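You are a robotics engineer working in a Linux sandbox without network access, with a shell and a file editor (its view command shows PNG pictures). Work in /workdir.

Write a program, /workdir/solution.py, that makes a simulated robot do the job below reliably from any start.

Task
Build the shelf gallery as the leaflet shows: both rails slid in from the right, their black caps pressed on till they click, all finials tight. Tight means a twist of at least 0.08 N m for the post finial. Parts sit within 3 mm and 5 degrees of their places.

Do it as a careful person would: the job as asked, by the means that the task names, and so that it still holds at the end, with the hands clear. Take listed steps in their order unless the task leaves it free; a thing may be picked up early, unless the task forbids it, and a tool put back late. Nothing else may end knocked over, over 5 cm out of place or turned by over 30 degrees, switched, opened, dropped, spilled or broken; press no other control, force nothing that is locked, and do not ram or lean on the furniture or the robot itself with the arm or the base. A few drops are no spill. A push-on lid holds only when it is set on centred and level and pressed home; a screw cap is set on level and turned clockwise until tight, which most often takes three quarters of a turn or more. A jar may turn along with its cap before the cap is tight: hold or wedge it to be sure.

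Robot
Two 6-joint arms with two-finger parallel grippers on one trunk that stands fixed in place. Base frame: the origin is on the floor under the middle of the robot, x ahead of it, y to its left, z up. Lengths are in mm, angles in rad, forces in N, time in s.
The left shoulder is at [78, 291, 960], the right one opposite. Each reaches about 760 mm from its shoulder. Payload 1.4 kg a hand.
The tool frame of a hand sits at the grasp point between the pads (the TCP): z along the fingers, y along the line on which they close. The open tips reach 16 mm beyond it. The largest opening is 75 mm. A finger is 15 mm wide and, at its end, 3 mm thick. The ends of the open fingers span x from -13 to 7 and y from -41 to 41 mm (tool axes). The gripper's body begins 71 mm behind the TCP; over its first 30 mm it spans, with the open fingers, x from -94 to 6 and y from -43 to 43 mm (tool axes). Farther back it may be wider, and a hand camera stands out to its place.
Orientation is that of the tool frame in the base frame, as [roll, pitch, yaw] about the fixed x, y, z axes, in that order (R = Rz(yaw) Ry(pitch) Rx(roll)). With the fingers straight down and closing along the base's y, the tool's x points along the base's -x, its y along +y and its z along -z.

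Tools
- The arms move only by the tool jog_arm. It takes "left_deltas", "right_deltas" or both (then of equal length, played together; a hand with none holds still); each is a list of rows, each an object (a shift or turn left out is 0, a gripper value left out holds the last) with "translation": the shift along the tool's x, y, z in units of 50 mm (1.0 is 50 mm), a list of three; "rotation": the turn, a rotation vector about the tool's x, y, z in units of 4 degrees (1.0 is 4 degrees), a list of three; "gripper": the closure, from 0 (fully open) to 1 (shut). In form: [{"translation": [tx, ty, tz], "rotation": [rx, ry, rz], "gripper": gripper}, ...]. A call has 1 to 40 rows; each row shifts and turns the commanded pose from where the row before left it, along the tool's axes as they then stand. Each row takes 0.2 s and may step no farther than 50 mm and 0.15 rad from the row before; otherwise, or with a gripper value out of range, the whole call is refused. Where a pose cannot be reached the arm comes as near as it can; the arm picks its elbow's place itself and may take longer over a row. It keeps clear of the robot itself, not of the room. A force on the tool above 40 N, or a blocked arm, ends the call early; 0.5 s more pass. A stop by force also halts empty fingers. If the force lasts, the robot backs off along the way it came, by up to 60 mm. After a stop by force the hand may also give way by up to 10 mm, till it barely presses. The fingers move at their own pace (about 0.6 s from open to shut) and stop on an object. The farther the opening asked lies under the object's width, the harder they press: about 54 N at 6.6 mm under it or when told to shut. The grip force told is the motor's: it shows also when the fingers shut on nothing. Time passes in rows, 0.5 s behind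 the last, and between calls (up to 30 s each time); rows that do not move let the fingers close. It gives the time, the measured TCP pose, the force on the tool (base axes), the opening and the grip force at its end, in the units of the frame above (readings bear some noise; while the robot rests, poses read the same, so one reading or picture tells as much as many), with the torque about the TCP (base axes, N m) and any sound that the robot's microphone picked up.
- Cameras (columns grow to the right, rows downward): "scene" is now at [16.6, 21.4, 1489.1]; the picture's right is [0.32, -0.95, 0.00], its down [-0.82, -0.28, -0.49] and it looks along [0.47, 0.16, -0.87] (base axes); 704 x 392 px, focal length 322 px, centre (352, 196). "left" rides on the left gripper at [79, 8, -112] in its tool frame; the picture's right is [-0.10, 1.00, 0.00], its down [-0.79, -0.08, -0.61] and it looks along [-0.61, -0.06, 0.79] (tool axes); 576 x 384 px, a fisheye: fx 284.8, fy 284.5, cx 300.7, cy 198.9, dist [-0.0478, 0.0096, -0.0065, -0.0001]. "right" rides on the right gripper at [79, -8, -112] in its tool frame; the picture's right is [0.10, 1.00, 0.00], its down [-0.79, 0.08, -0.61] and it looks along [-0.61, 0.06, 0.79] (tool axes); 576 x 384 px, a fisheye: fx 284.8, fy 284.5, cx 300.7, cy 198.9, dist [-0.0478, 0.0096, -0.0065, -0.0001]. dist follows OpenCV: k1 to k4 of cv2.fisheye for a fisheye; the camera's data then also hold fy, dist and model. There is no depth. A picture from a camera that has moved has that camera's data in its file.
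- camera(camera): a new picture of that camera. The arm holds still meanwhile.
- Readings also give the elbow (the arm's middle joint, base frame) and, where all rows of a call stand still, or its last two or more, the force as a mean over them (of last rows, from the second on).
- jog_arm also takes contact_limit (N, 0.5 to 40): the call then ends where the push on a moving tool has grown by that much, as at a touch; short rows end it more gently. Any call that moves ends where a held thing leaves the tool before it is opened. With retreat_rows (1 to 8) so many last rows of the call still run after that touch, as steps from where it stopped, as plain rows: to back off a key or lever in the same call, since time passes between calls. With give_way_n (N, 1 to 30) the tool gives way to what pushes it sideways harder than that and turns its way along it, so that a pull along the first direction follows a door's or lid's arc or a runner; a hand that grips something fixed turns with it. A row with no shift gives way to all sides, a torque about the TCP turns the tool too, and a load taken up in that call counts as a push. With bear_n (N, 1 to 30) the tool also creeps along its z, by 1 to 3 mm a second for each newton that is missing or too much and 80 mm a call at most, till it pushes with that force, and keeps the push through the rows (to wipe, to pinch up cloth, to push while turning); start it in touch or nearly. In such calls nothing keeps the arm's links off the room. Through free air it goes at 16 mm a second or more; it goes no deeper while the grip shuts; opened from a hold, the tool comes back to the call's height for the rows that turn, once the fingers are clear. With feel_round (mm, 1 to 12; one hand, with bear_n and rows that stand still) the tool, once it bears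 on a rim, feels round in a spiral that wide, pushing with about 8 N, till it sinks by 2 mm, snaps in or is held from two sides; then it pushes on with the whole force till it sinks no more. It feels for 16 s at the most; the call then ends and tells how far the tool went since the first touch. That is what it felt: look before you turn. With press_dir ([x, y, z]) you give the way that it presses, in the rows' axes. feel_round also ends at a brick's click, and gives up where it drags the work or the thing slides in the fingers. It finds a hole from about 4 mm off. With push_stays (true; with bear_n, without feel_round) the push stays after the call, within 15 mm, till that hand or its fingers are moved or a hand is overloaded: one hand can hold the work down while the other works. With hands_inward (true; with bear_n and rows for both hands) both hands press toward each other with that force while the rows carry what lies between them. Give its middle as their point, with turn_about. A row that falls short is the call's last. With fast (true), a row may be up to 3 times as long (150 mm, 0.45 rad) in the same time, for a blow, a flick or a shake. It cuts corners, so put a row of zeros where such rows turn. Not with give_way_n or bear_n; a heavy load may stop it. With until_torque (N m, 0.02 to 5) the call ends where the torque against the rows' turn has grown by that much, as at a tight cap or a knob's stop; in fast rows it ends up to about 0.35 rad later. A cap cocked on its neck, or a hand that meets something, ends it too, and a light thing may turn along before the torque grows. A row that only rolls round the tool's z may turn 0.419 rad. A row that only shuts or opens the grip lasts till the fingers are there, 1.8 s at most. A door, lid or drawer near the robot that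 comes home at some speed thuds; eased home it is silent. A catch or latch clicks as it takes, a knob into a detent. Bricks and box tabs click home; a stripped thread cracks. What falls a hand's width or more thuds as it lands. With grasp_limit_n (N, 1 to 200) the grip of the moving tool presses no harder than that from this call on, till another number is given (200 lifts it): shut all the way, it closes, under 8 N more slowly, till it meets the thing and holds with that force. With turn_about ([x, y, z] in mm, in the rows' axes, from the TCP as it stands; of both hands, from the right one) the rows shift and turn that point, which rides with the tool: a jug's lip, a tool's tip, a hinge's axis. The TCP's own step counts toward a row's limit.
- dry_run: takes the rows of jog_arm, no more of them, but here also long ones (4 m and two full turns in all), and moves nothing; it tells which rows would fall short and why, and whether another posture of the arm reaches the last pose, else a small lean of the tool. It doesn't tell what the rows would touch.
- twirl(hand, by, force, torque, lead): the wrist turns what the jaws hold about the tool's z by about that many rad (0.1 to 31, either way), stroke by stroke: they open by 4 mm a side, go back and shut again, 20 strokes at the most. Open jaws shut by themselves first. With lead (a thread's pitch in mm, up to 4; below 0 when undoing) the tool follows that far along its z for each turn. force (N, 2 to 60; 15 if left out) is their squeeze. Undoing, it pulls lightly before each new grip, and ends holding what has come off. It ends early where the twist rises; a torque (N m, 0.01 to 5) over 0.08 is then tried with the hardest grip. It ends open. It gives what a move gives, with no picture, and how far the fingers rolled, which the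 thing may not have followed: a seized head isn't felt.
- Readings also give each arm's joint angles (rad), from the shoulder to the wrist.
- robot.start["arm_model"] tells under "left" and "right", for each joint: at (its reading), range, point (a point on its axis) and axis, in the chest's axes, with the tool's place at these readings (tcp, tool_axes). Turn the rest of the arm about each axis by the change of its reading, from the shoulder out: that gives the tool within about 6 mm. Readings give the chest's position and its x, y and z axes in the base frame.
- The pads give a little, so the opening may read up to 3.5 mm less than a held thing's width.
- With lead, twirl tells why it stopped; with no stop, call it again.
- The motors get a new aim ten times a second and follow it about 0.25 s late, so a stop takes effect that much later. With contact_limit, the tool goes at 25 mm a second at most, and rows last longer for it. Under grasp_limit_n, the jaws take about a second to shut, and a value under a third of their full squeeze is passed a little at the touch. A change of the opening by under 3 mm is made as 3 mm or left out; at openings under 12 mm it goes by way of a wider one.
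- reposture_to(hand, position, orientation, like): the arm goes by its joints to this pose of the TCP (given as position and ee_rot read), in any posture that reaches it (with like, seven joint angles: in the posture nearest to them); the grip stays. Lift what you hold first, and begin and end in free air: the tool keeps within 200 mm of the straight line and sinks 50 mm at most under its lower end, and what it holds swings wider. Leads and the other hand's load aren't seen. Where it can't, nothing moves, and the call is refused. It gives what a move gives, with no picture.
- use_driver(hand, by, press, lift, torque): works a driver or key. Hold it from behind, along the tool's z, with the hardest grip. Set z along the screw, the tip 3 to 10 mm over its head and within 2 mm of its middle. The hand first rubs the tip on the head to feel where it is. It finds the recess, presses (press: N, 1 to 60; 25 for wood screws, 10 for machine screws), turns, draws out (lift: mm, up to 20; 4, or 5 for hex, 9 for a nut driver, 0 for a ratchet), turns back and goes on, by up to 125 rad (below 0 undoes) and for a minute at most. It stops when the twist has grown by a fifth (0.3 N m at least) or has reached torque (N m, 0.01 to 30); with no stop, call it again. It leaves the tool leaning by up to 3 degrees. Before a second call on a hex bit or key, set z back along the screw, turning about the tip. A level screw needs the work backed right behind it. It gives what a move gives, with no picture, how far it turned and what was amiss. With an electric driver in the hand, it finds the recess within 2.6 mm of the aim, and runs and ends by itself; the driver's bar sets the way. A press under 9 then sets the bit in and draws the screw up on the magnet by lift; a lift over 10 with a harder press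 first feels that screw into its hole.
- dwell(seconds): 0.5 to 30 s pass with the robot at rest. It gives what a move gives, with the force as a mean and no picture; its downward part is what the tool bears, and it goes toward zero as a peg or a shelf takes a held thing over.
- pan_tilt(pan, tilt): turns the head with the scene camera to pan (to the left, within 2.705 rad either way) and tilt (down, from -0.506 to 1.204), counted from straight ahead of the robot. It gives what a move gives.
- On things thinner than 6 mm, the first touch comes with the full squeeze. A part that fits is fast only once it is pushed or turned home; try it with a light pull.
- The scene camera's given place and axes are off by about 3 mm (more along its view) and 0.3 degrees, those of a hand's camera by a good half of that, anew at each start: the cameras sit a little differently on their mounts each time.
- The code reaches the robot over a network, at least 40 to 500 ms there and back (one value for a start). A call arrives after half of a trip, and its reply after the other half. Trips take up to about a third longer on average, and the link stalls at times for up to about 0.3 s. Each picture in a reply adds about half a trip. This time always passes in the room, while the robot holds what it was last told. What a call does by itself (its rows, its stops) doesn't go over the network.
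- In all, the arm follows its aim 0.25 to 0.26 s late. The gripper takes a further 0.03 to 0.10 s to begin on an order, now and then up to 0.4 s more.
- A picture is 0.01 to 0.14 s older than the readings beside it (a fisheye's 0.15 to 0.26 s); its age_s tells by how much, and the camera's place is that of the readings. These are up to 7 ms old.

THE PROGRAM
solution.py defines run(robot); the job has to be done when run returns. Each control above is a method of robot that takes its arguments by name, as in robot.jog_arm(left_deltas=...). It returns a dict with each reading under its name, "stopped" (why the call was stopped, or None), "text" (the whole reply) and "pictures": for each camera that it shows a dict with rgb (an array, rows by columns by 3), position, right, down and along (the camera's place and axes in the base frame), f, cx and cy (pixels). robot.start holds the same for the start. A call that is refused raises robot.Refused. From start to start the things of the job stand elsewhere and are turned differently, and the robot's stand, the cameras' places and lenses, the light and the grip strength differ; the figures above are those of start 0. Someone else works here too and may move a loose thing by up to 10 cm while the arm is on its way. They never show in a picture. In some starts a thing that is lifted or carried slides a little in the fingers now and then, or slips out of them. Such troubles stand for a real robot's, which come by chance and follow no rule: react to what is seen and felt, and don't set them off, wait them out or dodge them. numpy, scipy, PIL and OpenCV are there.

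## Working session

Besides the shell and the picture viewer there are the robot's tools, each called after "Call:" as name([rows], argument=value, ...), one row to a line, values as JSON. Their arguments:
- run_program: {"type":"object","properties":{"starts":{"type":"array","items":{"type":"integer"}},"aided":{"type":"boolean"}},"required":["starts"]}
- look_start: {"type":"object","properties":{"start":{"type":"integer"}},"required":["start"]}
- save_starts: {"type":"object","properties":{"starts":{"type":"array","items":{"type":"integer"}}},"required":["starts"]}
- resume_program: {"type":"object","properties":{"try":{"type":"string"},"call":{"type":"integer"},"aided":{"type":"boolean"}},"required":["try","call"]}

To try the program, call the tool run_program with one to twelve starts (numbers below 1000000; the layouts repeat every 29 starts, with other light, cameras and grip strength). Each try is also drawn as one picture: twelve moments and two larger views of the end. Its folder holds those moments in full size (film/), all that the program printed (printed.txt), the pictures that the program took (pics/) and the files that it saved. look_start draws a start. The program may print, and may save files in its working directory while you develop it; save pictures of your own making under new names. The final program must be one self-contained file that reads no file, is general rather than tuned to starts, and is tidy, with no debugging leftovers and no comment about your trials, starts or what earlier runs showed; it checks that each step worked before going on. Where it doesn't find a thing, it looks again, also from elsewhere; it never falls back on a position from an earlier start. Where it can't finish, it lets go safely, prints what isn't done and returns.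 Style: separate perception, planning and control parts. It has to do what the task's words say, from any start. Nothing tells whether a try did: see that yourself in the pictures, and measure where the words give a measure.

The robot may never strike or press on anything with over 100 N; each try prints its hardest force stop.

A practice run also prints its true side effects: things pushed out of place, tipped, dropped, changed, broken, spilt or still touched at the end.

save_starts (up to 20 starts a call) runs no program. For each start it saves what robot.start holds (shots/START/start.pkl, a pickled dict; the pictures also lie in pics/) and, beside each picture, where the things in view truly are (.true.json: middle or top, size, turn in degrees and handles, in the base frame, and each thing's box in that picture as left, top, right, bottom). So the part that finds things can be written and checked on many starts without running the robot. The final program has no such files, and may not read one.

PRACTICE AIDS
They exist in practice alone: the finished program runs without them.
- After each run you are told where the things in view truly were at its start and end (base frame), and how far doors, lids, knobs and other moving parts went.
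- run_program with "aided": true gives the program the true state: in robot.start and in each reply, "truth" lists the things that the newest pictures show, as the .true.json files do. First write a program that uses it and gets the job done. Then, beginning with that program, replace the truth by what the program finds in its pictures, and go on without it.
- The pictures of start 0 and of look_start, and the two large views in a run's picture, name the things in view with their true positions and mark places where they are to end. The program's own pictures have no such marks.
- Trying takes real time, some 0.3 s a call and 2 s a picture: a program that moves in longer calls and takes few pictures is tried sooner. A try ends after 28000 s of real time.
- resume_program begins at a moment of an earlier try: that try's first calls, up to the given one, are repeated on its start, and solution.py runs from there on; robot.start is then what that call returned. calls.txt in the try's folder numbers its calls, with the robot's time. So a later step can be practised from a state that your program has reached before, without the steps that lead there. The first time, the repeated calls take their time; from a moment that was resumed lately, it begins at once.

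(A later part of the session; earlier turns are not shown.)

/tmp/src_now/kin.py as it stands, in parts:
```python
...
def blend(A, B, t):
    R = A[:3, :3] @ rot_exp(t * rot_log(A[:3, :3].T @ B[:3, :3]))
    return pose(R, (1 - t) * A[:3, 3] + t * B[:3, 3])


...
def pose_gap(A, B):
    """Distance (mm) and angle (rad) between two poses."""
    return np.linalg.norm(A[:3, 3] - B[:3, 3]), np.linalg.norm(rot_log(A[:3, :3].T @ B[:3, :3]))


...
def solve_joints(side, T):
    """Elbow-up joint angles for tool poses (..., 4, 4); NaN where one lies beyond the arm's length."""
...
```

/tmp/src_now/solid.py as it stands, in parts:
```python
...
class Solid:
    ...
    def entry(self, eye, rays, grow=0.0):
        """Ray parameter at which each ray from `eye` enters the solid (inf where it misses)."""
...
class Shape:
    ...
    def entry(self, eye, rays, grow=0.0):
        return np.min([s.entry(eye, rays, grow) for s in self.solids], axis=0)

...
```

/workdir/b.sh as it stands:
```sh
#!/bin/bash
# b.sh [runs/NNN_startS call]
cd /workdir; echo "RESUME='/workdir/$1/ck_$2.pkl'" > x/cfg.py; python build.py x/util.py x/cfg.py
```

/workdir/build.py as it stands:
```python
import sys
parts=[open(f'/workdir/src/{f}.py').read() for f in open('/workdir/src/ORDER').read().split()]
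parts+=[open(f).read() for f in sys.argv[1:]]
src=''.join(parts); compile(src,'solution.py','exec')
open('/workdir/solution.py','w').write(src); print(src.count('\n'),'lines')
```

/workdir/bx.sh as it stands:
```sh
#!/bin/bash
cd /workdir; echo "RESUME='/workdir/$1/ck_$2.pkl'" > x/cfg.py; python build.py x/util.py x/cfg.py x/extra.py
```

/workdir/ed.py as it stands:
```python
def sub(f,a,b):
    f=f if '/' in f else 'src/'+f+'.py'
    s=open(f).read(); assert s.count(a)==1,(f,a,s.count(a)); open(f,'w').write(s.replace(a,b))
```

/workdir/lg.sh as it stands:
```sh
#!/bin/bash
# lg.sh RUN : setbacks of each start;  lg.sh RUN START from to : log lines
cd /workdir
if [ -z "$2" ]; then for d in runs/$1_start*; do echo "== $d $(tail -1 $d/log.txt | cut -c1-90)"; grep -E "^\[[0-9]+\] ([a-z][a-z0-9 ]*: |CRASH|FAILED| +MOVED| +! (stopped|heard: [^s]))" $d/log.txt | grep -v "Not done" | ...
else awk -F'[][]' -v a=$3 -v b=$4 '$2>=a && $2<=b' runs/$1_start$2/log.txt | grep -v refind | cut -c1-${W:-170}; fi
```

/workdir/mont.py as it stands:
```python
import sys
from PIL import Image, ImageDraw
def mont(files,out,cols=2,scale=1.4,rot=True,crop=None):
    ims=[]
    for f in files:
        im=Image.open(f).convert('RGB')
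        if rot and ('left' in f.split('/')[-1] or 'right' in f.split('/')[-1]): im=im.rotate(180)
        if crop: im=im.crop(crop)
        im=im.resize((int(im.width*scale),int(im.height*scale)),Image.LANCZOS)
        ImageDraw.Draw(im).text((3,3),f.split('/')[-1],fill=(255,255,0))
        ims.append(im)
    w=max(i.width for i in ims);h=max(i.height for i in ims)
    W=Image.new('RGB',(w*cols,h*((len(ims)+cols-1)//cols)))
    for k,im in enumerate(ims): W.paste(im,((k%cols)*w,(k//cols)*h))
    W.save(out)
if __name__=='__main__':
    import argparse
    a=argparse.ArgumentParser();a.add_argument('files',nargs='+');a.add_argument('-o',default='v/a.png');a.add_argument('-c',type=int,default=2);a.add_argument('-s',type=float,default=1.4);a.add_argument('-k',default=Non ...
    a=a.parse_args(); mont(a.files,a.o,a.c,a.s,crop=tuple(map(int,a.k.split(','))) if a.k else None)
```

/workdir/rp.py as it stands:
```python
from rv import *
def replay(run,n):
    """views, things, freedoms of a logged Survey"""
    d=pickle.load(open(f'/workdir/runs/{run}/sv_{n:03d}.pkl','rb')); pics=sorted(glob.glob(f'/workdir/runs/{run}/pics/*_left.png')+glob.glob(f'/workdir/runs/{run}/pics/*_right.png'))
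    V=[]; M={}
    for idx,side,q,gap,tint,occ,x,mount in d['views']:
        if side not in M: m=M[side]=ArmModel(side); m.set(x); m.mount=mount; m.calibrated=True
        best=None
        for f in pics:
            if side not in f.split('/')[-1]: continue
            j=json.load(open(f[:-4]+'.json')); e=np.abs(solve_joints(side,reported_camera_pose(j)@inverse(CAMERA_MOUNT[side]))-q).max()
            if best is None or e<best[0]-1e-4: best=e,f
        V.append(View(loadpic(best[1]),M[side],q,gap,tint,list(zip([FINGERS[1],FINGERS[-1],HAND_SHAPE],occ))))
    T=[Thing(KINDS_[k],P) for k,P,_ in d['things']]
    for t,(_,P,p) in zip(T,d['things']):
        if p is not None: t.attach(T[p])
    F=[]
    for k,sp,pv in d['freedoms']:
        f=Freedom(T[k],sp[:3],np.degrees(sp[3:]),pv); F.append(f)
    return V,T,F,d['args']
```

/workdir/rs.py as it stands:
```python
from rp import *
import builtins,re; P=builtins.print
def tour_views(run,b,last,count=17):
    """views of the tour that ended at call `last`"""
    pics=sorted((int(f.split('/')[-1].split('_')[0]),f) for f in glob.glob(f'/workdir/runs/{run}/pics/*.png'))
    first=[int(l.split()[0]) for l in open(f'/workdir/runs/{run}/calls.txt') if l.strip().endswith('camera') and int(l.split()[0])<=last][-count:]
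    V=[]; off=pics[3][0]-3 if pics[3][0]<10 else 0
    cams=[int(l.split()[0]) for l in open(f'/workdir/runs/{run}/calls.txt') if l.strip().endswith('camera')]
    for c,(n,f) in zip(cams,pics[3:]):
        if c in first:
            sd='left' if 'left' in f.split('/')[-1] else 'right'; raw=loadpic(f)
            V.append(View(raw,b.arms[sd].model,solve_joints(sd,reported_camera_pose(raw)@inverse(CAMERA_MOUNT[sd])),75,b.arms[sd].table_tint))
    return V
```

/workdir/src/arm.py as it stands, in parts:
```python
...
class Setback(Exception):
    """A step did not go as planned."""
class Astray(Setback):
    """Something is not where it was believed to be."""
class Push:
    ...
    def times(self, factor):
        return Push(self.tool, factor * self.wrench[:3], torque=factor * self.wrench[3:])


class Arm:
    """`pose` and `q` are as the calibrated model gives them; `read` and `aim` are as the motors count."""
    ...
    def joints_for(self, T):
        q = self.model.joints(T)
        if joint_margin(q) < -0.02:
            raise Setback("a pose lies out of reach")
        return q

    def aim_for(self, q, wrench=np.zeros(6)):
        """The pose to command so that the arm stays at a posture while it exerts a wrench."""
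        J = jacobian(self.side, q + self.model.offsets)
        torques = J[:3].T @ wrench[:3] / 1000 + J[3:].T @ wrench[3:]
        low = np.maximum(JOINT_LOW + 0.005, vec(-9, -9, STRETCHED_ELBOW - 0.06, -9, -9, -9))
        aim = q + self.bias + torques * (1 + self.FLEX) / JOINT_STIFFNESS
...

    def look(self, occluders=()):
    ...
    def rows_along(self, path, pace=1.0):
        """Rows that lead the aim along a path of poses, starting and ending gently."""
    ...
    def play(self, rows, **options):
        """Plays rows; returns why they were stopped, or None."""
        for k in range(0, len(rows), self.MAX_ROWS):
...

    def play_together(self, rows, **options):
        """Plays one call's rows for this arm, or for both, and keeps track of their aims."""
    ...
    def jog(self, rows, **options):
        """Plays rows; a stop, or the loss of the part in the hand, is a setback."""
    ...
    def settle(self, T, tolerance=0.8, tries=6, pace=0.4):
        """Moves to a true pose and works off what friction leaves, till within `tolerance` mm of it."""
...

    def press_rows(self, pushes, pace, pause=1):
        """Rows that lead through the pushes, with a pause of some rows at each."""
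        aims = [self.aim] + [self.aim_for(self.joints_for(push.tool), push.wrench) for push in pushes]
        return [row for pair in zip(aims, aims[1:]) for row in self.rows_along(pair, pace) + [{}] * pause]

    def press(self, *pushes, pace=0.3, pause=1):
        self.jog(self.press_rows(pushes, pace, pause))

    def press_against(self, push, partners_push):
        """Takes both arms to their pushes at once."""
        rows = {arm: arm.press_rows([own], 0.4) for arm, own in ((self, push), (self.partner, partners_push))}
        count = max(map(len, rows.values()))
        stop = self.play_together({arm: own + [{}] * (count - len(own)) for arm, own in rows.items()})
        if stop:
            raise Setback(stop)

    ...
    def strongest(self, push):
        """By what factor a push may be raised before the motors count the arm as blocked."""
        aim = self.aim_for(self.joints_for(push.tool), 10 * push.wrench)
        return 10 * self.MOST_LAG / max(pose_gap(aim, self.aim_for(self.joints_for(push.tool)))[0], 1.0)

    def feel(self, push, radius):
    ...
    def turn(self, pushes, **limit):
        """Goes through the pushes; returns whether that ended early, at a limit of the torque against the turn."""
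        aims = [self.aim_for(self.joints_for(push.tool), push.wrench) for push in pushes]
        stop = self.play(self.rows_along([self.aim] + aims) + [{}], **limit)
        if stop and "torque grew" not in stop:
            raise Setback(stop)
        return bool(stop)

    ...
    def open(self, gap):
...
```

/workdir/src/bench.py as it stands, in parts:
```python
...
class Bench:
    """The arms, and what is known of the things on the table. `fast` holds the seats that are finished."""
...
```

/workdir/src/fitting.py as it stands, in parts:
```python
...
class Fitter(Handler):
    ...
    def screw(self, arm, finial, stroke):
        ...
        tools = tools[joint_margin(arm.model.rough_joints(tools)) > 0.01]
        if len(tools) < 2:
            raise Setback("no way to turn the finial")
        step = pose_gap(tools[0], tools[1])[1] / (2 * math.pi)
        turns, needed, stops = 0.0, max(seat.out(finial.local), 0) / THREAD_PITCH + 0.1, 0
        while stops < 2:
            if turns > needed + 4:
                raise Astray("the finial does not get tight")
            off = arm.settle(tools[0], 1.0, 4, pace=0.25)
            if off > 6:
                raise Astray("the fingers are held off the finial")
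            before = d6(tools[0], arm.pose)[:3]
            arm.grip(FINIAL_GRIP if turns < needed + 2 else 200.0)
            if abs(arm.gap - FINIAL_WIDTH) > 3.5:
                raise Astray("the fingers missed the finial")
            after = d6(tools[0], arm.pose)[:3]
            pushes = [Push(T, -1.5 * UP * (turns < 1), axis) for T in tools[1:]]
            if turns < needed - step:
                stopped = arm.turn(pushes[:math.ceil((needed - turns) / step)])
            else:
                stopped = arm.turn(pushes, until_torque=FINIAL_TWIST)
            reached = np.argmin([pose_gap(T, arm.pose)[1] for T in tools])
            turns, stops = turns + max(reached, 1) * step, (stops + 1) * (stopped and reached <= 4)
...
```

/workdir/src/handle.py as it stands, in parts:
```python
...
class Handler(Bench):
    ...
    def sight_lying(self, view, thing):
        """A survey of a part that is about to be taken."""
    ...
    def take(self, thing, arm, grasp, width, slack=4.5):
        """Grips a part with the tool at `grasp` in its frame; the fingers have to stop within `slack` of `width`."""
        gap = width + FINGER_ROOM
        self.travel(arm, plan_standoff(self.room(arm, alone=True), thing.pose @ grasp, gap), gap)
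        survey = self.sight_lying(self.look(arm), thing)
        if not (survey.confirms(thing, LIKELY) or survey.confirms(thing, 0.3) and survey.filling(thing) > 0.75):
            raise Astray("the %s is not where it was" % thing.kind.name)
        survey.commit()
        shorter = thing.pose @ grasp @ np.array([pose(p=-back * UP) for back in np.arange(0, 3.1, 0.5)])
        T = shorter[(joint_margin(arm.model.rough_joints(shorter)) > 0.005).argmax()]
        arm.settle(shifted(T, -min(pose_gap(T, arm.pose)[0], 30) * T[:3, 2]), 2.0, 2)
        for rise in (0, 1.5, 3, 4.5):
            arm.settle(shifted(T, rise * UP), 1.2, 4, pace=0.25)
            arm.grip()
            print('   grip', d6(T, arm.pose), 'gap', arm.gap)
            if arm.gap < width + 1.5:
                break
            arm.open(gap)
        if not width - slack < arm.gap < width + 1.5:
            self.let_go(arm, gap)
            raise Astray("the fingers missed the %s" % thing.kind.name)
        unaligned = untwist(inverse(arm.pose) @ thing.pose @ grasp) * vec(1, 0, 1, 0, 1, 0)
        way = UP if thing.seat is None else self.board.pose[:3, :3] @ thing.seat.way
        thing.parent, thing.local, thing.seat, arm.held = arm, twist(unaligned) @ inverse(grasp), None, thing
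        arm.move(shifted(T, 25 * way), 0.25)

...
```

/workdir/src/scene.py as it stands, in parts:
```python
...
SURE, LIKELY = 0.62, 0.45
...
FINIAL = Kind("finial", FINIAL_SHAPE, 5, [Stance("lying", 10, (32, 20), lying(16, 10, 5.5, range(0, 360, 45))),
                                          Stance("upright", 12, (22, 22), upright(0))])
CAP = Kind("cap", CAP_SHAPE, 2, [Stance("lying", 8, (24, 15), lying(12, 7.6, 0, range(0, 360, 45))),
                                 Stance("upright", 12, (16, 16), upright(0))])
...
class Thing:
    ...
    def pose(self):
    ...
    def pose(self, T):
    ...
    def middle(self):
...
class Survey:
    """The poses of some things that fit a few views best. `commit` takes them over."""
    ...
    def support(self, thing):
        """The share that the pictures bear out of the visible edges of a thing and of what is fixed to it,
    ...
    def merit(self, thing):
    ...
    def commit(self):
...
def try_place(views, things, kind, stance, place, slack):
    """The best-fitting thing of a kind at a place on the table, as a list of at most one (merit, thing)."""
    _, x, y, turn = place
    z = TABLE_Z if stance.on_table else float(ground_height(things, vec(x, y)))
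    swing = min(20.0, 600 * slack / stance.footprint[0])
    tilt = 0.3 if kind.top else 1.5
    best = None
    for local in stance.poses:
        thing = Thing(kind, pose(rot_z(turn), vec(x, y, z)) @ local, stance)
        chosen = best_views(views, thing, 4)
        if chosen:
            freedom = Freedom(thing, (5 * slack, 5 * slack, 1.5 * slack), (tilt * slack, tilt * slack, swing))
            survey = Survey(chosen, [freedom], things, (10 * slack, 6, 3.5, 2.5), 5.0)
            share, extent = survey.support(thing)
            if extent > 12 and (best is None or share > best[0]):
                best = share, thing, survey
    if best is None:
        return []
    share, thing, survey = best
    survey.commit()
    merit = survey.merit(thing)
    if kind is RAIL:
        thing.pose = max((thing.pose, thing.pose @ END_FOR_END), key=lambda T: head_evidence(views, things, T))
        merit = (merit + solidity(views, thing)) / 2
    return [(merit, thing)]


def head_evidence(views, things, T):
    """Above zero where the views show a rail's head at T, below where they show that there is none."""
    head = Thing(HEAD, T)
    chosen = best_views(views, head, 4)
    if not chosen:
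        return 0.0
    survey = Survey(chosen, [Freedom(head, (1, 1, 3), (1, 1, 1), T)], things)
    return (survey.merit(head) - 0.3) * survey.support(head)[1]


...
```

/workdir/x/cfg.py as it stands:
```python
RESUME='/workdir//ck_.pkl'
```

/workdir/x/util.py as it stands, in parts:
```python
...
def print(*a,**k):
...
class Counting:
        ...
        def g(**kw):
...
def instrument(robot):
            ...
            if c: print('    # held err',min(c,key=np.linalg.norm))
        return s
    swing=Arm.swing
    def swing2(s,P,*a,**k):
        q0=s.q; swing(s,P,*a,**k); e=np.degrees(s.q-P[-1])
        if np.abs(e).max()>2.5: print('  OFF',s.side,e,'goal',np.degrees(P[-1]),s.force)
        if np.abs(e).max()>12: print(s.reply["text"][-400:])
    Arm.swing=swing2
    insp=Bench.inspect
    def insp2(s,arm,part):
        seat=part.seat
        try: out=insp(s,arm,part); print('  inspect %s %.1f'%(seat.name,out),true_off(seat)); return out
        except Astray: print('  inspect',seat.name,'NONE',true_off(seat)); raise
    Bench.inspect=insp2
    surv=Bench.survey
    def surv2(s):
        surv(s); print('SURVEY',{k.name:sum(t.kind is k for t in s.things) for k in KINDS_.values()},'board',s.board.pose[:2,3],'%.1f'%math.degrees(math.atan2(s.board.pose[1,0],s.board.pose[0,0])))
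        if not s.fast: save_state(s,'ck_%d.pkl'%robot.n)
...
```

```bash
cd /workdir && ls runs/051_start84/ck_*; cat x/extra.py bx.sh; python - <<'E'
from ed import sub
sub('x/util.py',"    insp=Bench.inspect\n","""    pa=Arm.press_against
    def pa2(s,a,b):
        out=[]
        for arm,p in ((s,a),(s.partner,b)):
            A=arm.aim_for(arm.joints_for(p.tool),p.wrench); g=pose_gap(A,arm.read); qa=solve_joints(arm.side,A)
            out.append('%s rows %d lag %.0f/%.2f dq %s q %s'%(arm.side[0],len(arm.press_rows([p],0.4)),g[0],g[1],np.round(100*(qa-solve_joints(arm.side,arm.read))).astype(int),np.round(np.degrees(qa)).astype(int)))
        print('    # lags',*out); pa(s,a,b)
    Arm.press_against=pa2
    insp=Bench.inspect
""")
E
```

```text
runs/051_start84/ck_1254.pkl
runs/051_start84/ck_1418.pkl
runs/051_start84/ck_151.pkl
runs/051_start84/ck_1605.pkl
runs/051_start84/ck_1791.pkl
runs/051_start84/ck_184.pkl
runs/051_start84/ck_1974.pkl
runs/051_start84/ck_219.pkl
runs/051_start84/ck_279.pkl
runs/051_start84/ck_318.pkl
runs/051_start84/ck_36.pkl
runs/051_start84/ck_376.pkl
runs/051_start84/ck_464.pkl
runs/051_start84/ck_571.pkl
runs/051_start84/ck_662.pkl
runs/051_start84/ck_890.pkl

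def EXTRA(robot):
    fin=Job.finish
    def fin2(s,seat):
        n=robot.n; r=fin(s,seat)
        if robot.n>n: raise SystemError
        return r
    Job.finish=fin2
#!/bin/bash
cd /workdir; echo "RESUME='/workdir/$1/ck_$2.pkl'" > x/cfg.py; python build.py x/util.py x/cfg.py x/extra.py
```

```bash
cd /workdir && ./bx.sh runs/051_start84 662
```

```text
2903 lines
```

Call:
resume_program(try="051_start84", call=662, aided=true)

```text
start 84: the program ran to its end; ended at 1432 s after 101 calls; force stops 0; side effects: none; picture: runs/052_start84/film.png
truly, at the start (base frame, mm): oak shelf board middle [525.0, 183.0, 742.0], turned -91.0 degrees; gallery post middle [602.0, 549.0, 778.0], turned -17.0 degrees; gallery post middle [494.0, 439.0, 740.0], turned -136.0 degrees; gallery post middle [634.0, 247.0, 778.0], turned 88.0 degrees; gallery post middle [280.0, 340.0, 778.0], turned -161.0 degrees; gallery post middle [411.0, 275.0, 778.0], turned -102.0 degrees; gallery rail middle [314.0, 63.0, 750.0], turned -178.0 degrees; gallery rail middle [364.0, 65.0, 750.0], turned -178.0 degrees; post finial middle [483.0, -64.0, 740.0], turned -100.0 degrees; post finial middle [587.0, -188.0, 740.0], turned 24.0 degrees; post finial middle [440.0, -190.0, 740.0], turned 43.0 degrees; post finial middle [633.0, 19.0, 740.0], turned -171.0 degrees; post finial middle [633.0, -120.0, 740.0], turned 143.0 degrees; rail end cap middle [294.0, 405.0, 746.0], turned 175.0 degrees; rail end cap middle [344.0, 400.0, 746.0], turned 175.0 degrees; rail rest middle [340.0, 60.0, 740.0], turned -88.0 degrees
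truly, at the end (base frame, mm): oak shelf board middle [524.0, 184.0, 742.0], turned -91.0 degrees; gallery post middle [481.0, 265.0, 785.0], turned -92.0 degrees; gallery post middle [484.0, 345.0, 785.0], turned -92.0 degrees; gallery post middle [479.0, 185.0, 785.0], turned 89.0 degrees; gallery post middle [477.0, 106.0, 785.0], turned -91.0 degrees; gallery post middle [476.0, 26.0, 785.0], turned -91.0 degrees; gallery rail middle [480.0, 191.0, 807.0], turned 178.0 degrees; gallery rail middle [480.0, 191.0, 775.0], turned -1.0 degrees; post finial middle [483.0, -64.0, 740.0], turned -100.0 degrees; post finial middle [587.0, -188.0, 740.0], turned 24.0 degrees; post finial middle [440.0, -190.0, 740.0], turned 43.0 degrees; post finial middle [520.0, -336.0, 740.0], turned 104.0 degrees; post finial middle [513.0, -262.0, 740.0], turned 87.0 degrees; rail end cap middle [484.0, 369.0, 775.0], turned 179.0 degrees; rail end cap middle [485.0, 369.0, 807.0], turned 178.0 degrees; rail rest middle [339.0, 60.0, 740.0], turned -88.0 degrees
```

```bash
cd /workdir; grep -v "#[0-9]" runs/052_start84/log.txt | cut -c1-220 | head -40
```

```text
[662]   take cap lying [344.7 401.6 747. ] left lean 30 (np.float64(15.2),)
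[672]    grip [ 1.6 -0.3  0.5  0.   0.4  0.1] gap 15.0
[688]     # held err [ 0.1 -1.9 -0.2]
[697]    hold 43.94285540114965 lean 21 [-0.3  0.3  1.2  0.1 -0.   0.2] 7.4
[705]    slipped on [-13.8  -0.4  -6.9   0.8  -0.5  -0.3] False backing [-2.2 -0.1  1.4  0.2 -0.4 -0. ]
[707]     # lags l rows 5 lag 35/0.10 dq [-5  0  3  5  6 -1] q [ 23  56  72  66  38 -59] r rows 7 lag 67/0.23 dq [  5   0  -2 -15 -12   0] q [ 45  57  55  35 -20 -45]
[708]    pressed 6.0 9.0 [-7.6 -0.5  0.5] [ 0.6  2.9 -0.8] [-8.3  0.7  1.8] [9.9 0.1 0.5]
[708]     # lags l rows 5 lag 59/0.19 dq [-8  1  3 10 12  0] q [ 21  57  72  69  41 -59] r rows 4 lag 79/0.28 dq [  6  -1  -2 -18 -15   0] q [ 45  57  54  33 -22 -45]
[709]    ! stopped in row 5 (right hand): the arm was blocked; the commanded pose is now the measured one
[717] cap of the upper rail: stopped in row 5 (right hand): the arm was blocked; the commanded pose is now the measured one
[717] SETBACK in <lambda> fit_cap squeeze
[735]     # held err [ 0.3 -2.2  0. ]
[743]    hold 49.64152508037439 lean 69 [-0.4  0.4 -0.3  0.  -0.  -0.1] 7.4
[751]    slipped on [-6.7  2.4 -4.2 -0.  -0.  -0.3] True backing [-3.4 -0.4 -0.9  0.4 -0.7 -0.2]
[751]     # lags l rows 6 lag 38/0.11 dq [-6  0  2  5  7 -1] q [ 23  55  73  65  37 -59] r rows 6 lag 47/0.19 dq [  5   0  -3  -8 -11   2] q [ 64  66  66   6  59 -36]
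[752]    pressed 6.0 9.0 [-6.3 -1.8  0.7] [-2.6  3.   0.8] [-7.7 -0.2 -0.3] [8.3 0.6 1. ]
[752]     # lags l rows 5 lag 58/0.19 dq [-8  1  1 11 12  0] q [ 21  55  73  67  40 -59] r rows 6 lag 74/0.29 dq [  7  -1  -3 -14 -16   2] q [ 66  66  66   3  56 -36]
[753]    pressed 11.0 14.0 [-8.5 -0.3  0.9] [1.  5.8 1.9] [-12.3   0.   -0.1] [10.1  1.4  1.9]
[753]     # lags l rows 4 lag 71/0.24 dq [-9  1  2 14 16  0] q [ 20  55  74  69  42 -59] r rows 2 lag 77/0.31 dq [  8  -1  -3 -15 -17   2] q [ 66  65  65   2  56 -36]
[754]    ! heard: snap
[754]    pressed 14.0 14.7 [-9.  -0.2  1.3] [1.9 5.4 1.7] [-16.2  -1.1  -0.1] [13.   0.8  1.8]
[754]     # lags l rows 5 lag 39/0.14 dq [-5  1  1  8  9  0] q [ 22  55  73  66  38 -59] r rows 5 lag 48/0.20 dq [  5  -1  -2  -9 -12   2] q [ 64  66  66   5  59 -36]
[755]     # lags l rows 5 lag 18/0.06 dq [-2  0  1  3  5  1] q [ 24  55  73  64  35 -59] r rows 5 lag 28/0.12 dq [ 3  0 -1 -6 -8  1] q [ 63  66  67   8  61 -36]
[756]     # lags l rows 5 lag 4/0.01 dq [ 1  0  0 -1  0  0] q [ 26  54  72  61  32 -59] r rows 5 lag 10/0.05 dq [ 1  0 -1 -1 -4  1] q [ 62  66  67  10  64 -36]
[763] DONE cap of the upper rail t=1432 TRUE [-24.3   2.3  -1.5] yaw -90 tilt 89 board [524.0, 184.0]
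[763] CRASH Traceback (most recent call last):
  File "solution.py", line 2892, in run
    try: _run(robot)
         ~~~~^^^^^^^
  File "solution.py", line 2749, in run
    job.work()
    ~~~~~~~~^^
  File "solution.py", line 2738, in work
    if all(self.finish(seat) for seat in self.steps()) and not self.persist("rails", self.check_rails):
       ~~~^^^^^^^^^^^^^^^^^^^^^^^^^^^^^^^^^^^^^^^^^^^^
  File "solution.py", line 2738, in <genexpr>
    if all(self.finish(seat) for seat in self.steps()) and not self.persist("rails", self.check_rails):
           ~~~~~~~~~~~^^^^^^
  File "solution.py", line 2901, in fin2
    if robot.n>n: raise SystemError
```

```bash
cd /workdir && python - <<'E'
from ed import sub
sub('arm','''        """Takes both arms to their pushes at once."""
        rows = {arm: arm.press_rows([own], 0.4) for arm, own in ((self, push), (self.partner, partners_push))}
        count = max(map(len, rows.values()))
        stop = self.play_together({arm: own + [{}] * (count - len(own)) for arm, own in rows.items()})
''','''        """Takes both arms to their pushes in step."""
        rows = {}
        for arm, own in ((self, push), (self.partner, partners_push)):
            goal = arm.aim_for(arm.joints_for(own.tool), own.wrench)
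            aims = [blend(arm.aim, goal, share) for share in (0, 0.35, 0.7, 1)]
            rows[arm] = list(map(row_between, aims, aims[1:])) + [{}]
        stop = self.play_together(rows)
''')
sub('arm','''    def press_rows(self, pushes, pace, pause=1):
        """Rows that lead through the pushes, with a pause of some rows at each."""
        aims = [self.aim] + [self.aim_for(self.joints_for(push.tool), push.wrench) for push in pushes]
        return [row for pair in zip(aims, aims[1:]) for row in self.rows_along(pair, pace) + [{}] * pause]

    def press(self, *pushes, pace=0.3, pause=1):
        self.jog(self.press_rows(pushes, pace, pause))
''','''    def aim_of(self, push):
        return self.aim_for(self.joints_for(push.tool), push.wrench)

    def press(self, *pushes, pace=0.3, pause=1):
        """Goes through the pushes, with a pause of some rows at each."""
        aims = [self.aim] + list(map(self.aim_of, pushes))
        self.jog([row for pair in zip(aims, aims[1:]) for row in self.rows_along(pair, pace) + [{}] * pause])
''')
sub('arm','''            goal = arm.aim_for(arm.joints_for(own.tool), own.wrench)
            aims = [blend(arm.aim, goal, share) for share in (0, 0.35, 0.7, 1)]
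''','''            aims = [blend(arm.aim, arm.aim_of(own), share) for share in (0, 0.35, 0.7, 1)]
''')
sub('arm','''        aim = self.aim_for(self.joints_for(push.tool), 10 * push.wrench)
        return 10 * self.MOST_LAG / max(pose_gap(aim, self.aim_for(self.joints_for(push.tool)))[0], 1.0)
''','''        return 10 * self.MOST_LAG / max(pose_gap(self.aim_of(push.times(10)), self.aim_of(push.times(0)))[0], 1.0)
''')
sub('arm','''        aims = [self.aim_for(self.joints_for(push.tool), push.wrench) for push in pushes]
        stop = self.play(self.rows_along([self.aim] + aims) + [{}], **limit)
''','''        stop = self.play(self.rows_along([self.aim] + list(map(self.aim_of, pushes))) + [{}], **limit)
''')
sub('fitting','''            off = arm.settle(tools[0], 1.0, 4, pace=0.25)
            if off > 6:
                raise Astray("the fingers are held off the finial")
''','''            off = arm.settle(tools[0], 1.0, 4, pace=0.25)
            if off > 6:
                print('   shortened', off, len(tools), np.degrees(arm.q))
                tools = tools[len(tools) // 5 + 1:]
                if len(tools) < 2 or arm.settle(tools[0], 1.0, 4, pace=0.25) > 6:
                    raise Astray("the fingers are held off the finial")
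''')
sub('scene','''def head_evidence(''','''def restance(view, things, part, merit):
    """Gives a small part the stance, if any, in which a close view shows it with clearly more than that merit."""
    others, place = [t for t in things if t is not part], (0, *part.middle[:2], 0)
    tried = [entry for stance in part.kind.stances for entry in try_place([view], others, part.kind, stance, place, 1.0)]
    most, found = max(tried, key=lambda entry: entry[0], default=(0, None))
    if most > max(merit + 0.12, SURE):
        part.pose, part.stance = found.pose, found.stance
        return True
    return False


def head_evidence(''')
sub('handle','''        survey = self.sight_lying(self.look(arm), thing)
''','''        view = self.look(arm)
        survey = self.sight_lying(view, thing)
        if thing.kind in (CAP, FINIAL) and thing.seat is None and restance(view, self.things, thing, survey.merit(thing)):
            raise Setback("the %s lies otherwise than thought" % thing.kind.name)
''')
sub('x/util.py',"out.append('%s rows %d lag %.0f/%.2f dq %s q %s'%(arm.side[0],len(arm.press_rows([p],0.4)),g[0],g[1],np.round(100*(qa-solve_joints(arm.side,arm.read))).astype(int),np.round(np.degrees(qa)).astype(int)))","out.append('%s lag %.0f/%.2f dq %.2f'%(arm.side[0],g[0],g[1],np.abs(qa-solve_joints(arm.side,arm.read)).max()))")
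E
cat rv.py | head -20; cat > t_rst.py <<'E'
from rp import *
import builtins,time,sys; P=builtins.print
np.set_printoptions(precision=1,suppress=True,linewidth=200)
for run in sys.argv[1:]:
    for f in sorted(glob.glob(f'/workdir/runs/{run}/my_*_sight_lying_*.jpg')):
        if not ('cap' in f or 'finial' in f): continue
        n=int(f.split('my_')[1][:3]); V,T,F,_=replay(run,n); t=F[-1].thing
        if t.parent is not None: continue
        s=Survey(V,F,T,(12,6,3.5,2.5)); m=s.merit(t); t0=time.time(); was=t.pose
        others=[o for o in T if o is not t]
        tr=[(round(e[0],2),e[1].stance.name,round(math.degrees(math.acos(np.clip(e[1].pose[:3,2]@was[:3,2],-1,1))))) for st in t.kind.stances for e in try_place(V,others,t.kind,st,(0,*t.middle[:2],0),1.0)]
        P(run,n,t.kind.name,'sup %.2f merit %.2f'%(s.support(t)[0],m),'up' if was[2,2]>0.7 else 'ly',[(float(a),b,c) for a,b,c in tr],'%.1fs'%(time.time()-t0),restance(V[0],T,t,m))
E
./b.sh; python t_rst.py 051_start64 051_start68 051_start84 051_start115 051_start62 2>&1 | cut -c1-150
```

```text
from dev import *
exec(open('/workdir/x/util.py').read())
class FakeArm:
    def __init__(s,side): s.side=side; s.model=ArmModel(side); s.reply=None; s.pose=np.eye(4)
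    def note(s,r): pass
class FB: pass
def state(run,name):
    b=FB(); b.arms={k:FakeArm(k) for k in ('left','right')}; load_state(b,f'/workdir/runs/{run}/{name}'); return b
def view(b,run,n,gap=75):
    f=glob.glob(f'/workdir/runs/{run}/pics/{n:03d}_*.png')[0]; sd='left' if 'left' in f.split('/')[-1] else 'right'; raw=loadpic(f)
    return View(raw,b.arms[sd].model,solve_joints(sd,reported_camera_pose(raw)@inverse(CAMERA_MOUNT[sd])),gap,b.arms[sd].table_tint)
def onboard(v,B):
    f=sight_board(v,B,(14,8,4,2.5)); v.camera=B@f.camera_on_board; v.from_base=inverse(v.camera); return f
def zoom(v,p,half,size,bodies=(),gain=1.2,spacing=2.0):
    c=apply(v.from_base,p); uv=v.lens.project(c); s=size/(2*half*285/np.linalg.norm(c))
    A=np.array([[-s,0,size/2+s*uv[0]],[0,-s,size/2+s*uv[1]]])
    im=cv2.warpAffine(np.clip(v.picture.rgb*gain,0,255).astype('u1'),A,(size,size),flags=cv2.INTER_CUBIC)
    for k,(sh,T) in enumerate(bodies):
        m=EdgeMatches(v.picture,sh,v.from_base@T,[(a,v.from_base@t) for j,(a,t) in enumerate(bodies) if j!=k],2.5,spacing)
        for q in m.uv: cv2.circle(im,tuple(np.round((A@[*q,1])*16).astype(int).tolist()),16,(0,255,255),-1,cv2.LINE_AA,4)
2912 lines
051_start64 5 finial sup 0.71 merit 0.71 ly [(0.76, 'lying', 1), (0.19, 'upright', 95)] 0.1s False
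051_start64 49 cap sup 0.42 merit 0.42 up [(0.84, 'lying', 90), (0.63, 'upright', 0)] 0.1s True
051_start64 58 cap sup 0.63 merit 0.63 up [(0.74, 'lying', 91), (0.69, 'upright', 1)] 0.1s False
051_start64 74 cap sup 0.87 merit 0.87 ly [(0.86, 'lying', 1)] 0.1s False
051_start64 78 finial sup 0.88 merit 0.88 ly [(0.88, 'lying', 1), (0.62, 'upright', 94)] 0.1s False
051_start64 85 finial sup 0.76 merit 0.76 ly [(0.76, 'lying', 1), (0.37, 'upright', 96)] 0.1s False
051_start64 92 finial sup 0.66 merit 0.66 ly [(0.63, 'lying', 0), (0.35, 'upright', 95)] 0.1s False
051_start64 99 finial sup 0.83 merit 0.83 ly [(0.84, 'lying', 0), (0.59, 'upright', 96)] 0.1s False
051_start64 106 finial sup 0.80 merit 0.80 ly [(0.79, 'lying', 0), (0.57, 'upright', 96)] 0.1s False
051_start64 107 finial sup 0.76 merit 0.76 ly [(0.75, 'lying', 0), (0.5, 'upright', 94)] 0.1s False
051_start68 49 cap sup 0.92 merit 0.92 ly [(0.91, 'lying', 0), (0.58, 'upright', 89)] 0.1s False
051_start68 64 cap sup 0.91 merit 0.91 ly [(0.91, 'lying', 1), (0.56, 'upright', 89)] 0.1s False
051_start68 67 cap sup 0.79 merit 0.79 ly [(0.78, 'lying', 3), (0.68, 'upright', 90)] 0.1s False
051_start68 70 finial sup 0.82 merit 0.82 ly [(0.83, 'lying', 1), (0.53, 'upright', 95)] 0.1s False
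051_start68 77 finial sup 0.82 merit 0.82 ly [(0.82, 'lying', 2), (0.47, 'upright', 95)] 0.1s False
051_start68 84 finial sup 0.84 merit 0.84 up [(0.46, 'lying', 96), (0.83, 'upright', 0)] 0.1s False
051_start68 91 finial sup 0.87 merit 0.87 ly [(0.88, 'lying', 2), (0.47, 'upright', 95)] 0.1s False
051_start68 98 finial sup 0.84 merit 0.84 ly [(0.84, 'lying', 3), (0.56, 'upright', 95)] 0.1s False
051_start68 99 finial sup 0.81 merit 0.81 ly [(0.81, 'lying', 1), (0.47, 'upright', 94)] 0.1s False
051_start84 5 finial sup 0.82 merit 0.82 ly [(0.82, 'lying', 5), (0.41, 'upright', 95)] 0.1s False
051_start84 6 finial sup 0.84 merit 0.84 ly [(0.87, 'lying', 1), (0.29, 'upright', 95)] 0.1s False
051_start84 52 cap sup 0.90 merit 0.90 ly [(0.9, 'lying', 1), (0.51, 'upright', 90)] 0.1s False
051_start84 69 cap sup 0.90 merit 0.90 ly [(0.89, 'lying', 1), (0.59, 'upright', 90)] 0.1s False
051_start84 76 cap sup 0.86 merit 0.86 ly [(0.85, 'lying', 0), (0.7, 'upright', 89)] 0.1s False
051_start84 79 finial sup 0.82 merit 0.82 ly [(0.82, 'lying', 1), (0.51, 'upright', 95)] 0.1s False
051_start84 104 finial sup 0.70 merit 0.70 ly [(0.69, 'lying', 169), (0.45, 'upright', 95)] 0.1s False
051_start84 112 finial sup 0.86 merit 0.86 ly [(0.86, 'lying', 1), (0.47, 'upright', 96)] 0.1s False
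051_start84 113 finial sup 0.79 merit 0.79 ly [(0.81, 'lying', 2), (0.33, 'upright', 96)] 0.1s False
051_start84 120 finial sup 0.83 merit 0.83 ly [(0.82, 'lying', 1), (0.68, 'upright', 96)] 0.1s False
051_start84 121 finial sup 0.82 merit 0.82 ly [(0.82, 'lying', 1), (0.43, 'upright', 95)] 0.1s False
051_start84 128 finial sup 0.82 merit 0.82 ly [(0.83, 'lying', 3), (0.48, 'upright', 96)] 0.1s False
051_start84 129 finial sup 0.83 merit 0.83 ly [(0.83, 'lying', 1), (0.63, 'upright', 94)] 0.1s False
051_start115 43 cap sup 0.89 merit 0.89 ly [(0.89, 'lying', 1), (0.58, 'upright', 90)] 0.1s False
051_start115 44 cap sup 0.96 merit 0.96 up [(0.68, 'lying', 90), (0.97, 'upright', 0)] 0.1s False
051_start115 61 cap sup 0.90 merit 0.90 ly [(0.91, 'lying', 1), (0.6, 'upright', 90)] 0.1s False
051_start115 62 cap sup 0.97 merit 0.97 up [(0.67, 'lying', 90), (0.97, 'upright', 0)] 0.1s False
051_start115 66 finial sup 0.69 merit 0.69 ly [(0.69, 'lying', 1), (0.41, 'upright', 95)] 0.1s False
051_start115 87 finial sup 0.69 merit 0.69 ly [(0.68, 'lying', 1), (0.46, 'upright', 96)] 0.1s False
051_start115 100 finial sup 0.80 merit 0.80 ly [(0.81, 'lying', 1), (0.36, 'upright', 95)] 0.1s False
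051_start115 108 finial sup 0.78 merit 0.78 ly [(0.77, 'lying', 1), (0.68, 'upright', 96)] 0.1s False
051_start115 109 finial sup 0.70 merit 0.70 ly [(0.71, 'lying', 1), (0.29, 'upright', 96)] 0.1s False
051_start115 117 finial sup 0.77 merit 0.77 ly [(0.78, 'lying', 1), (0.5, 'upright', 95)] 0.1s False
051_start115 118 finial sup 0.87 merit 0.87 ly [(0.89, 'lying', 1), (0.45, 'upright', 95)] 0.1s False
051_start62 5 finial sup 0.75 merit 0.75 ly [(0.77, 'lying', 2), (0.3, 'upright', 95)] 0.1s False
051_start62 49 cap sup 0.95 merit 0.95 ly [(0.94, 'lying', 1), (0.61, 'upright', 90)] 0.1s False
051_start62 65 cap sup 0.91 merit 0.91 ly [(0.91, 'lying', 1), (0.56, 'upright', 90)] 0.1s False
051_start62 69 finial sup 0.84 merit 0.84 ly [(0.84, 'lying', 1), (0.46, 'upright', 95)] 0.1s False
051_start62 76 finial sup 0.78 merit 0.78 ly [(0.78, 'lying', 1), (0.25, 'upright', 96)] 0.1s False
051_start62 83 finial sup 0.74 merit 0.74 ly [(0.72, 'lying', 1), (0.38, 'upright', 94)] 0.1s False
051_start62 90 finial sup 0.71 merit 0.71 ly [(0.68, 'lying', 2), (0.45, 'upright', 95)] 0.1s False
051_start62 91 finial sup 0.71 merit 0.71 ly [(0.72, 'lying', 0), (0.45, 'upright', 95)] 0.1s False
051_start62 98 finial sup 0.80 merit 0.80 ly [(0.82, 'lying', 1), (0.47, 'upright', 95)] 0.1s False
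051_start62 99 finial sup 0.80 merit 0.80 ly [(0.81, 'lying', 1), (0.48, 'upright', 95)] 0.1s False
```

```bash
cd /workdir && W=170 ./lg.sh 051 64 503 640 | grep -v "#[0-9]* \(gauge\|sight_in\|head\)" | head -30; python mont.py runs/051_start64/my_058* runs/051_start64/my_059* runs/051_start84/my_104* -o v/a.png -c 3 -s 0.8
```

```text
[503]   set down cap lying [320.  -28.1 737.6]
[574] SURVEY {'board': 1, 'post holder': 1, 'rail rest': 1, 'cap rest': 1, 'rail': 2, 'post': 5, 'finial': 5, 'cap': 2} board [405.3  85.4] -80.6
[574]   take cap upright [327.2 -30.1 742.4] left lean 36 (np.float64(15.2),)
[578]     #58 sight_lying l cap 0.63/29 [-1.5 -0.3 -0.2 -0.1 -0.1 -0. ] cams
[585]    grip [-1.6 -2.  -1.2 -0.1 -0.   0.1] gap 14.6
[598]     #59 sight_held l board 0.85/431 [-2.1 -0.9  1.9  0.1  0.6  0.1] cap 0.83/29 [-0.  -0.  -1.3 -0.  -0.4  0.2] cams 2.6
[598]     # held err [-0.1 -1.4  1.1]
[607]    hold 46.43510311292695 lean 52 [-0.4  1.3  0.3 -0.4  0.1 -0.3] 7.0
[615]    slipped on [-4.3  0.3 -6.  -0.   0.2 -0.3] True backing [-0.   1.5  0.1 -0.5  0.1 -0.3]
[616]    pressed 6.0 9.0 [-1.4 -1.1 -0.1] [ 3.8 -0.7 -2.1] [-7.3  1.   0.2] [9.8 0.8 1. ]
[617]    pressed 11.0 12.0 [-2.3 -0.2  0.1] [ 5.7 -0.2 -2.2] [-9.6 -0.2 -1.4] [12.3  0.2  1.5]
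[618]    pressed 14.0 12.0 [-2.4  0.1 -0.2] [ 5.8 -0.3 -2.3] [-13.1   0.8  -0.8] [12.8 -0.3  1.3]
[619]    ! heard: snap
[619]    pressed 17.0 12.0 [-1.9 -0.1 -0.6] [ 6.  -0.3 -2.3] [-13.9   0.5  -0.6] [14.4  0.7 -0.4]
[628] DONE cap of the lower rail t=1154 TRUE [-25.1   3.4  -2.2] yaw -90 tilt 90 board [416.0, 81.0]
[628]   take rail racked [200.1  24.5 750.9] right lean 16 (np.float64(7.8),)
[632]     #61 sight_lying r rail 0.68/125 [-1.5  0.   0.6 -0.   0.1 -0.3] cams
[637]    grip [ 0.7  0.2  1.6  0.1 -0.  -0. ] gap 7.3
```

View /workdir/v/a.png

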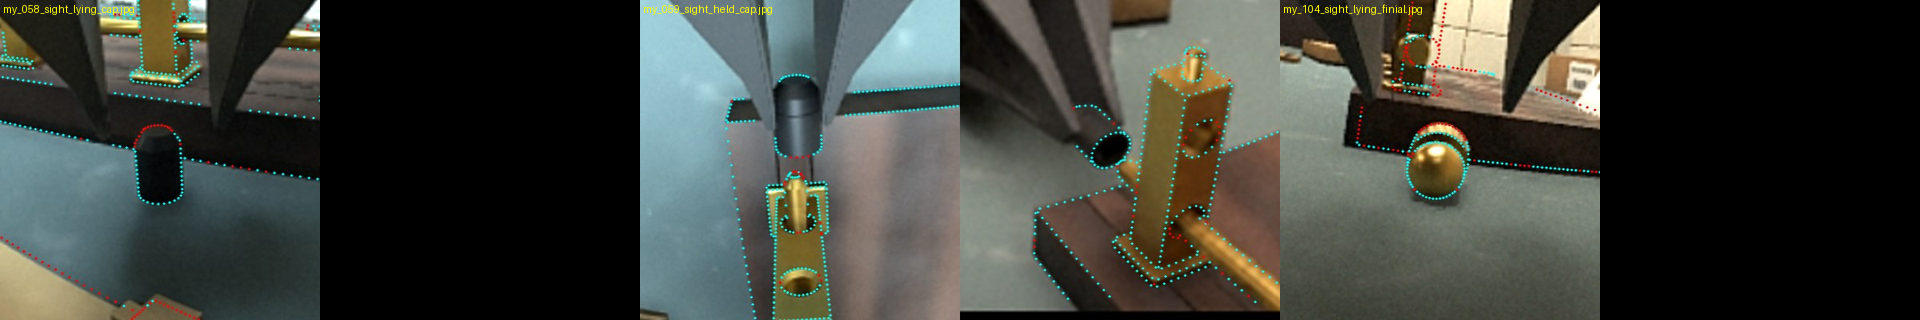

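```bash
cd /workdir && python - <<'E'
from ed import sub
s=open('src/scene.py').read()
a=s.index('def restance('); b=s.index('def head_evidence(')
s=s[:a]+'''def restance(view, things, part):
    """Gives a small part another stance if a close view fits that clearly better. Returns whether it does."""
    others, place = [t for t in things if t is not part], (0, *part.middle[:2], 0)
    tried = [(merit + 0.13 * (stance is part.stance), thing) for stance in part.kind.stances
             for merit, thing in try_place([view], others, part.kind, stance, place, 1.0)]
    merit, found = max(tried, key=lambda entry: entry[0], default=(0, part))
    if merit < SURE or found.stance is part.stance:
        return False
    part.pose, part.stance = found.pose, found.stance
    return True


'''+s[b:]
open('src/scene.py','w').write(s)
sub('handle','''        if thing.kind in (CAP, FINIAL) and thing.seat is None and restance(view, self.things, thing, survey.merit(thing)):
            raise Setback("the %s lies otherwise than thought" % thing.kind.name)
''','')
sub('handle','''        survey.commit()
        shorter''','''        survey.commit()
        if thing.kind in (CAP, FINIAL) and thing.seat is None and restance(view, self.things, thing):
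            raise Setback("the %s lies otherwise than thought" % thing.kind.name)
        shorter''')
sub('./t_rst.py',"        P(run,n,","        s.commit(); t.stance=next(st for st in t.kind.stances if (st.name=='upright')==(was[2,2]>0.7)); r=restance(V[0],T,t)\n        if r: P(run,n,")
sub('./t_rst.py',",restance(V[0],T,t,m))",",r)")
E
./b.sh; python t_rst.py $(cd runs; ls -d 0{41,44,47,51}_*) 2>&1 | cut -c1-150; W=170 ./lg.sh 051 68 95 240 | grep -v "#[0-9]* \(sight_in\|head\)" | head -50
```

```text
2913 lines
051_start64 49 cap sup 0.42 merit 0.42 up [(0.84, 'lying', 90), (0.63, 'upright', 0)] 0.2s True
[101]   inspect post 4 0.1 TRUE [-0.3 -0.2  0.4] yaw 0 tilt 0 board [446.0, 73.0]
[101] DONE post 4 t=196 TRUE [-0.3 -0.2  0.4] yaw 0 tilt 0 board [446.0, 73.0]
[101]   take post upright [210.  303.3 778.2] left lean 6 (np.float64(16.0),)
[105]     #15 sight_lying l post 0.89/53 [-2.   0.  -0.   0.1 -0.2  0.2] cams
[111]    grip [-0.6 -0.4  0.2  0.1 -0.2  0.2] gap 15.6
[123]     #16 sight_held l board 0.79/430 [-0.3 -0.1  0.5  0.   0.3 -0.1] post 0.64/89 [-0.8 -0.3 -0.1  0.7 -3.3 -0.1] cams 0.9
[123]     # held err [3.2 0.  0. ]
[125]    post in [ 7.5  2.8 19.5  0.4 -1.1 -0.3]
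[127]    post [ 7.   2.8 19.6 -0.2 -1.5 -0.7]
[129] post 3: the post did not go into its socket
[129] SETBACK in <lambda> fit_post
[143]     #17 sight_held l board 0.79/421 [ 1.   1.5  0.2 -0.   0.2  0.1] post 0.74/91 [ 1.2  0.2 -0.3 -0.1  3.2  0.2] cams 2.5
[143]     # held err [ 1.3 -0.4 -0.9]
[148]    post in [-2.3  2.1  1.7  0.6  0.7  0. ]
[149]    post [-3.5  1.5  1.1  0.2  0.6  0.1]
[156]   inspect post 3 0.1 TRUE [-0.4 -0.   0.4] yaw 1 tilt 0 board [446.0, 73.0]
[156] DONE post 3 t=294 TRUE [-0.4 -0.   0.4] yaw 1 tilt 0 board [446.0, 73.0]
[156]   take post upright [622.4 326.4 775. ] left lean 30 (np.float64(16.0),)
[160]     #21 sight_lying l post 0.86/78 [ 2.1 -0.7 -0.1  0.2 -0.1 -0.2] cams
[165]    grip [-0.8 -0.5 -0.1  0.2 -0.1 -0. ] gap 15.6
[177]     #22 sight_held l board 0.87/790 [-1.7 -1.3  0.   0.1  0.6  0.2] post 0.80/118 [-0.2 -0.1 -2.2 -0.2 -0.1 -0.3] cams 1.7
[177]     # held err [-0.4 -0.1  0.4]
[180]    post in [-0.5  0.3  2.6  0.4 -0.5 -0.2]
[181]    post [-1.2  0.   0.7 -0.1 -0.1 -0.2]
[188]   inspect post 2 0.2 TRUE [-0.5  0.1  0.4] yaw 0 tilt 0 board [446.0, 73.0]
[188] DONE post 2 t=357 TRUE [-0.5  0.1  0.4] yaw 0 tilt 0 board [446.0, 73.0]
[188]   take post upright [621.5 464.5 775.5] left lean 42 (np.float64(16.0),)
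[193]     #26 sight_lying l post 0.86/85 [ 0.1  2.  -0.5  0.4  0.3  0.4] cams
[198]    grip [ 0.5 -1.7  0.1  0.2  0.   0.4] gap 15.6
[210]     #27 sight_held l board 0.84/740 [-0.8  0.6 -1.7  0.1  0.6  0.2] post 0.77/111 [ 0.2 -0.2 -2.1 -0.2  1.2 -0. ] cams 1.9
[210]     # held err [ 0.7 -0.4 -0.3]
[213]    post in [-1.8  0.9  6.8  0.5  0.1 -0.2]
[214]    post [-1.3  0.4  0.7 -0.2  0.3 -0.3]
[221]   inspect post 1 0.1 TRUE [-0.6  0.3  0.4] yaw 0 tilt 0 board [446.0, 73.0]
[221] DONE post 1 t=420 TRUE [-0.6  0.3  0.4] yaw 0 tilt 0 board [446.0, 73.0]
[221]   take rail racked [223.8  34.3 750.8] right lean 7 (np.float64(7.8),)
[226] lower rail: no clear way for the right arm
[226] SETBACK in <lambda> fit_rail thread_rail fetch take2 take travel
[230]   take rail racked [223.8  34.3 750.8] right lean 7 (np.float64(7.8),)
[232] lower rail: no clear way for the right arm
[232] SETBACK in <lambda> fit_rail thread_rail fetch take2 take travel
```

```bash
cd /workdir && sed -n 220,236p runs/051_start68/calls.txt | tr '\n' ';'; W=170 ./lg.sh 051 68 233 330 | grep -v "#[0-9]* \(sight_in\|head\)" | head -8; sed -n 1,40p t_dry.py
```

```text
220 419.7 s reposture_to;221 419.8 s camera;222 422.2 s dry_run;223 422.5 s dry_run;224 429.7 s jog_arm;225 430.5 s reposture_to;226 430.7 s dry_run;227 431.8 s jog_arm;228 432.6 s jog_arm;229 433.6 s jog_arm;230 434.4 s jog_arm;231 436.3 s dry_run;232 436.5 s dry_run;233 437.5 s jog_arm;234 438.3 s jog_arm;235 439.3 s jog_arm;236 440.1 s jog_arm;[310] SURVEY {'board': 1, 'post holder': 1, 'rail rest': 1, 'cap rest': 1, 'rail': 2, 'post': 5, 'finial': 5, 'cap': 2} board [445.9  71.4] -87.2
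[310]   take rail racked [273.1  32.6 750.6] right lean 7 (np.float64(7.8),)
[314]     #37 sight_lying r rail 0.62/129 [ 0.8 -0.  -0.4  0.1  0.  -0.6] cams
[319]    grip [ 0.3 -1.1 -0.1 -0.1 -0.1  0. ] gap 7.3
"""offline: can a part dropped anywhere be brought to its seat?  python t_dry.py KIND N SEED"""
from rs import *
import sys,time
np.set_printoptions(precision=1,suppress=True,linewidth=200)
class Reached(Exception): pass
class DryArm(FakeArm):
    held=None; gap=75.; OPEN=75.
class Dry(Job):
    def __init__(s,run,ck):
        s.arms={k:DryArm(k) for k in ('left','right')}; s.shunned=[]; load_state(s,f'/workdir/runs/{run}/{ck}'); s.trace=[]
        for k,a in s.arms.items(): a.pose=PARKING[k]; a.q=a.model.joints(a.pose)
        s.arms['left'].partner,s.arms['right'].partner=s.arms['right'],s.arms['left']
    def take(s,thing,arm,grasp,width,slack=4.5):
        s.trace.append(('haul ' if slack>5 else 'take ')+arm.side[0]); arm.gap=min(width,20)
        thing.parent,thing.local,thing.seat,arm.held=arm,inverse(grasp),None,thing
    def set_down(s,arm,targets,stance,costs=0.0):
        thing,gap=arm.held,arm.gap+FINGER_ROOM; tools=targets@inverse(thing.local)
        costs=costs+rate_tools(s.room(arm,alone=True),with_approach(tools),gap,0.0)
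        if not np.isfinite(costs.min()): raise Setback('no way to set down')
        thing.parent=None; arm.held=None; thing.local=targets[costs.argmin()]; thing.stance=stance; s.trace.append('%s@%s'%(stance.name,thing.middle[:2].round()))
    def travel(s,*a,**k): raise Reached
def stage(run,kind,rng):
    cks=sorted(glob.glob(f'/workdir/runs/{run}/ck_*.pkl'),key=lambda f:int(f.split('_')[-1][:-4])); good=[]
    for f in cks:
        b=Dry(run,f.split('/')[-1]); nxt=[x for x in b.steps() if x not in b.fast]
        if nxt and nxt[0].kind is kind and not any(a.held for a in b.arms.values()) and not b.seated(nxt[0]): good.append((b,nxt[0]))
    return good[rng.integers(len(good))] if good else (None,None)
if __name__=='__main__':
    kind=KINDS_[sys.argv[1]]; rng=np.random.default_rng(int(sys.argv[3])); runs=sorted(d.split('/')[-1] for d in glob.glob('/workdir/runs/04[147]_start*')); n=0; bad=0
    while n<int(sys.argv[2]):
        run=runs[rng.integers(len(runs))]; b,seat=stage(run,kind,rng)
        if b is None: continue
        loose=[t for t in b.things if t.kind is kind and t.parent is None]
        if not loose: continue
        part=loose[0]; b.things=[t for t in b.things if t not in loose[1:]]; others=[t for t in b.things if t is not part]
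        stance=[x for x in kind.stances if x.name=='lying'][0]; room=Room(None,others,b.clutter)
        for _ in range(200):
            xy=vec(rng.uniform(b.area[0][0]+30,680),rng.uniform(-400,600)); g=float(ground_height(others,xy))
            T=pose(rot_z(rng.uniform(0,6.28)),vec(*xy,g))@stance.poses[rng.integers(len(stance.poses))]
            if room.part_clearance(kind,shifted(T,6*UP)[None])[0]>0: break
```

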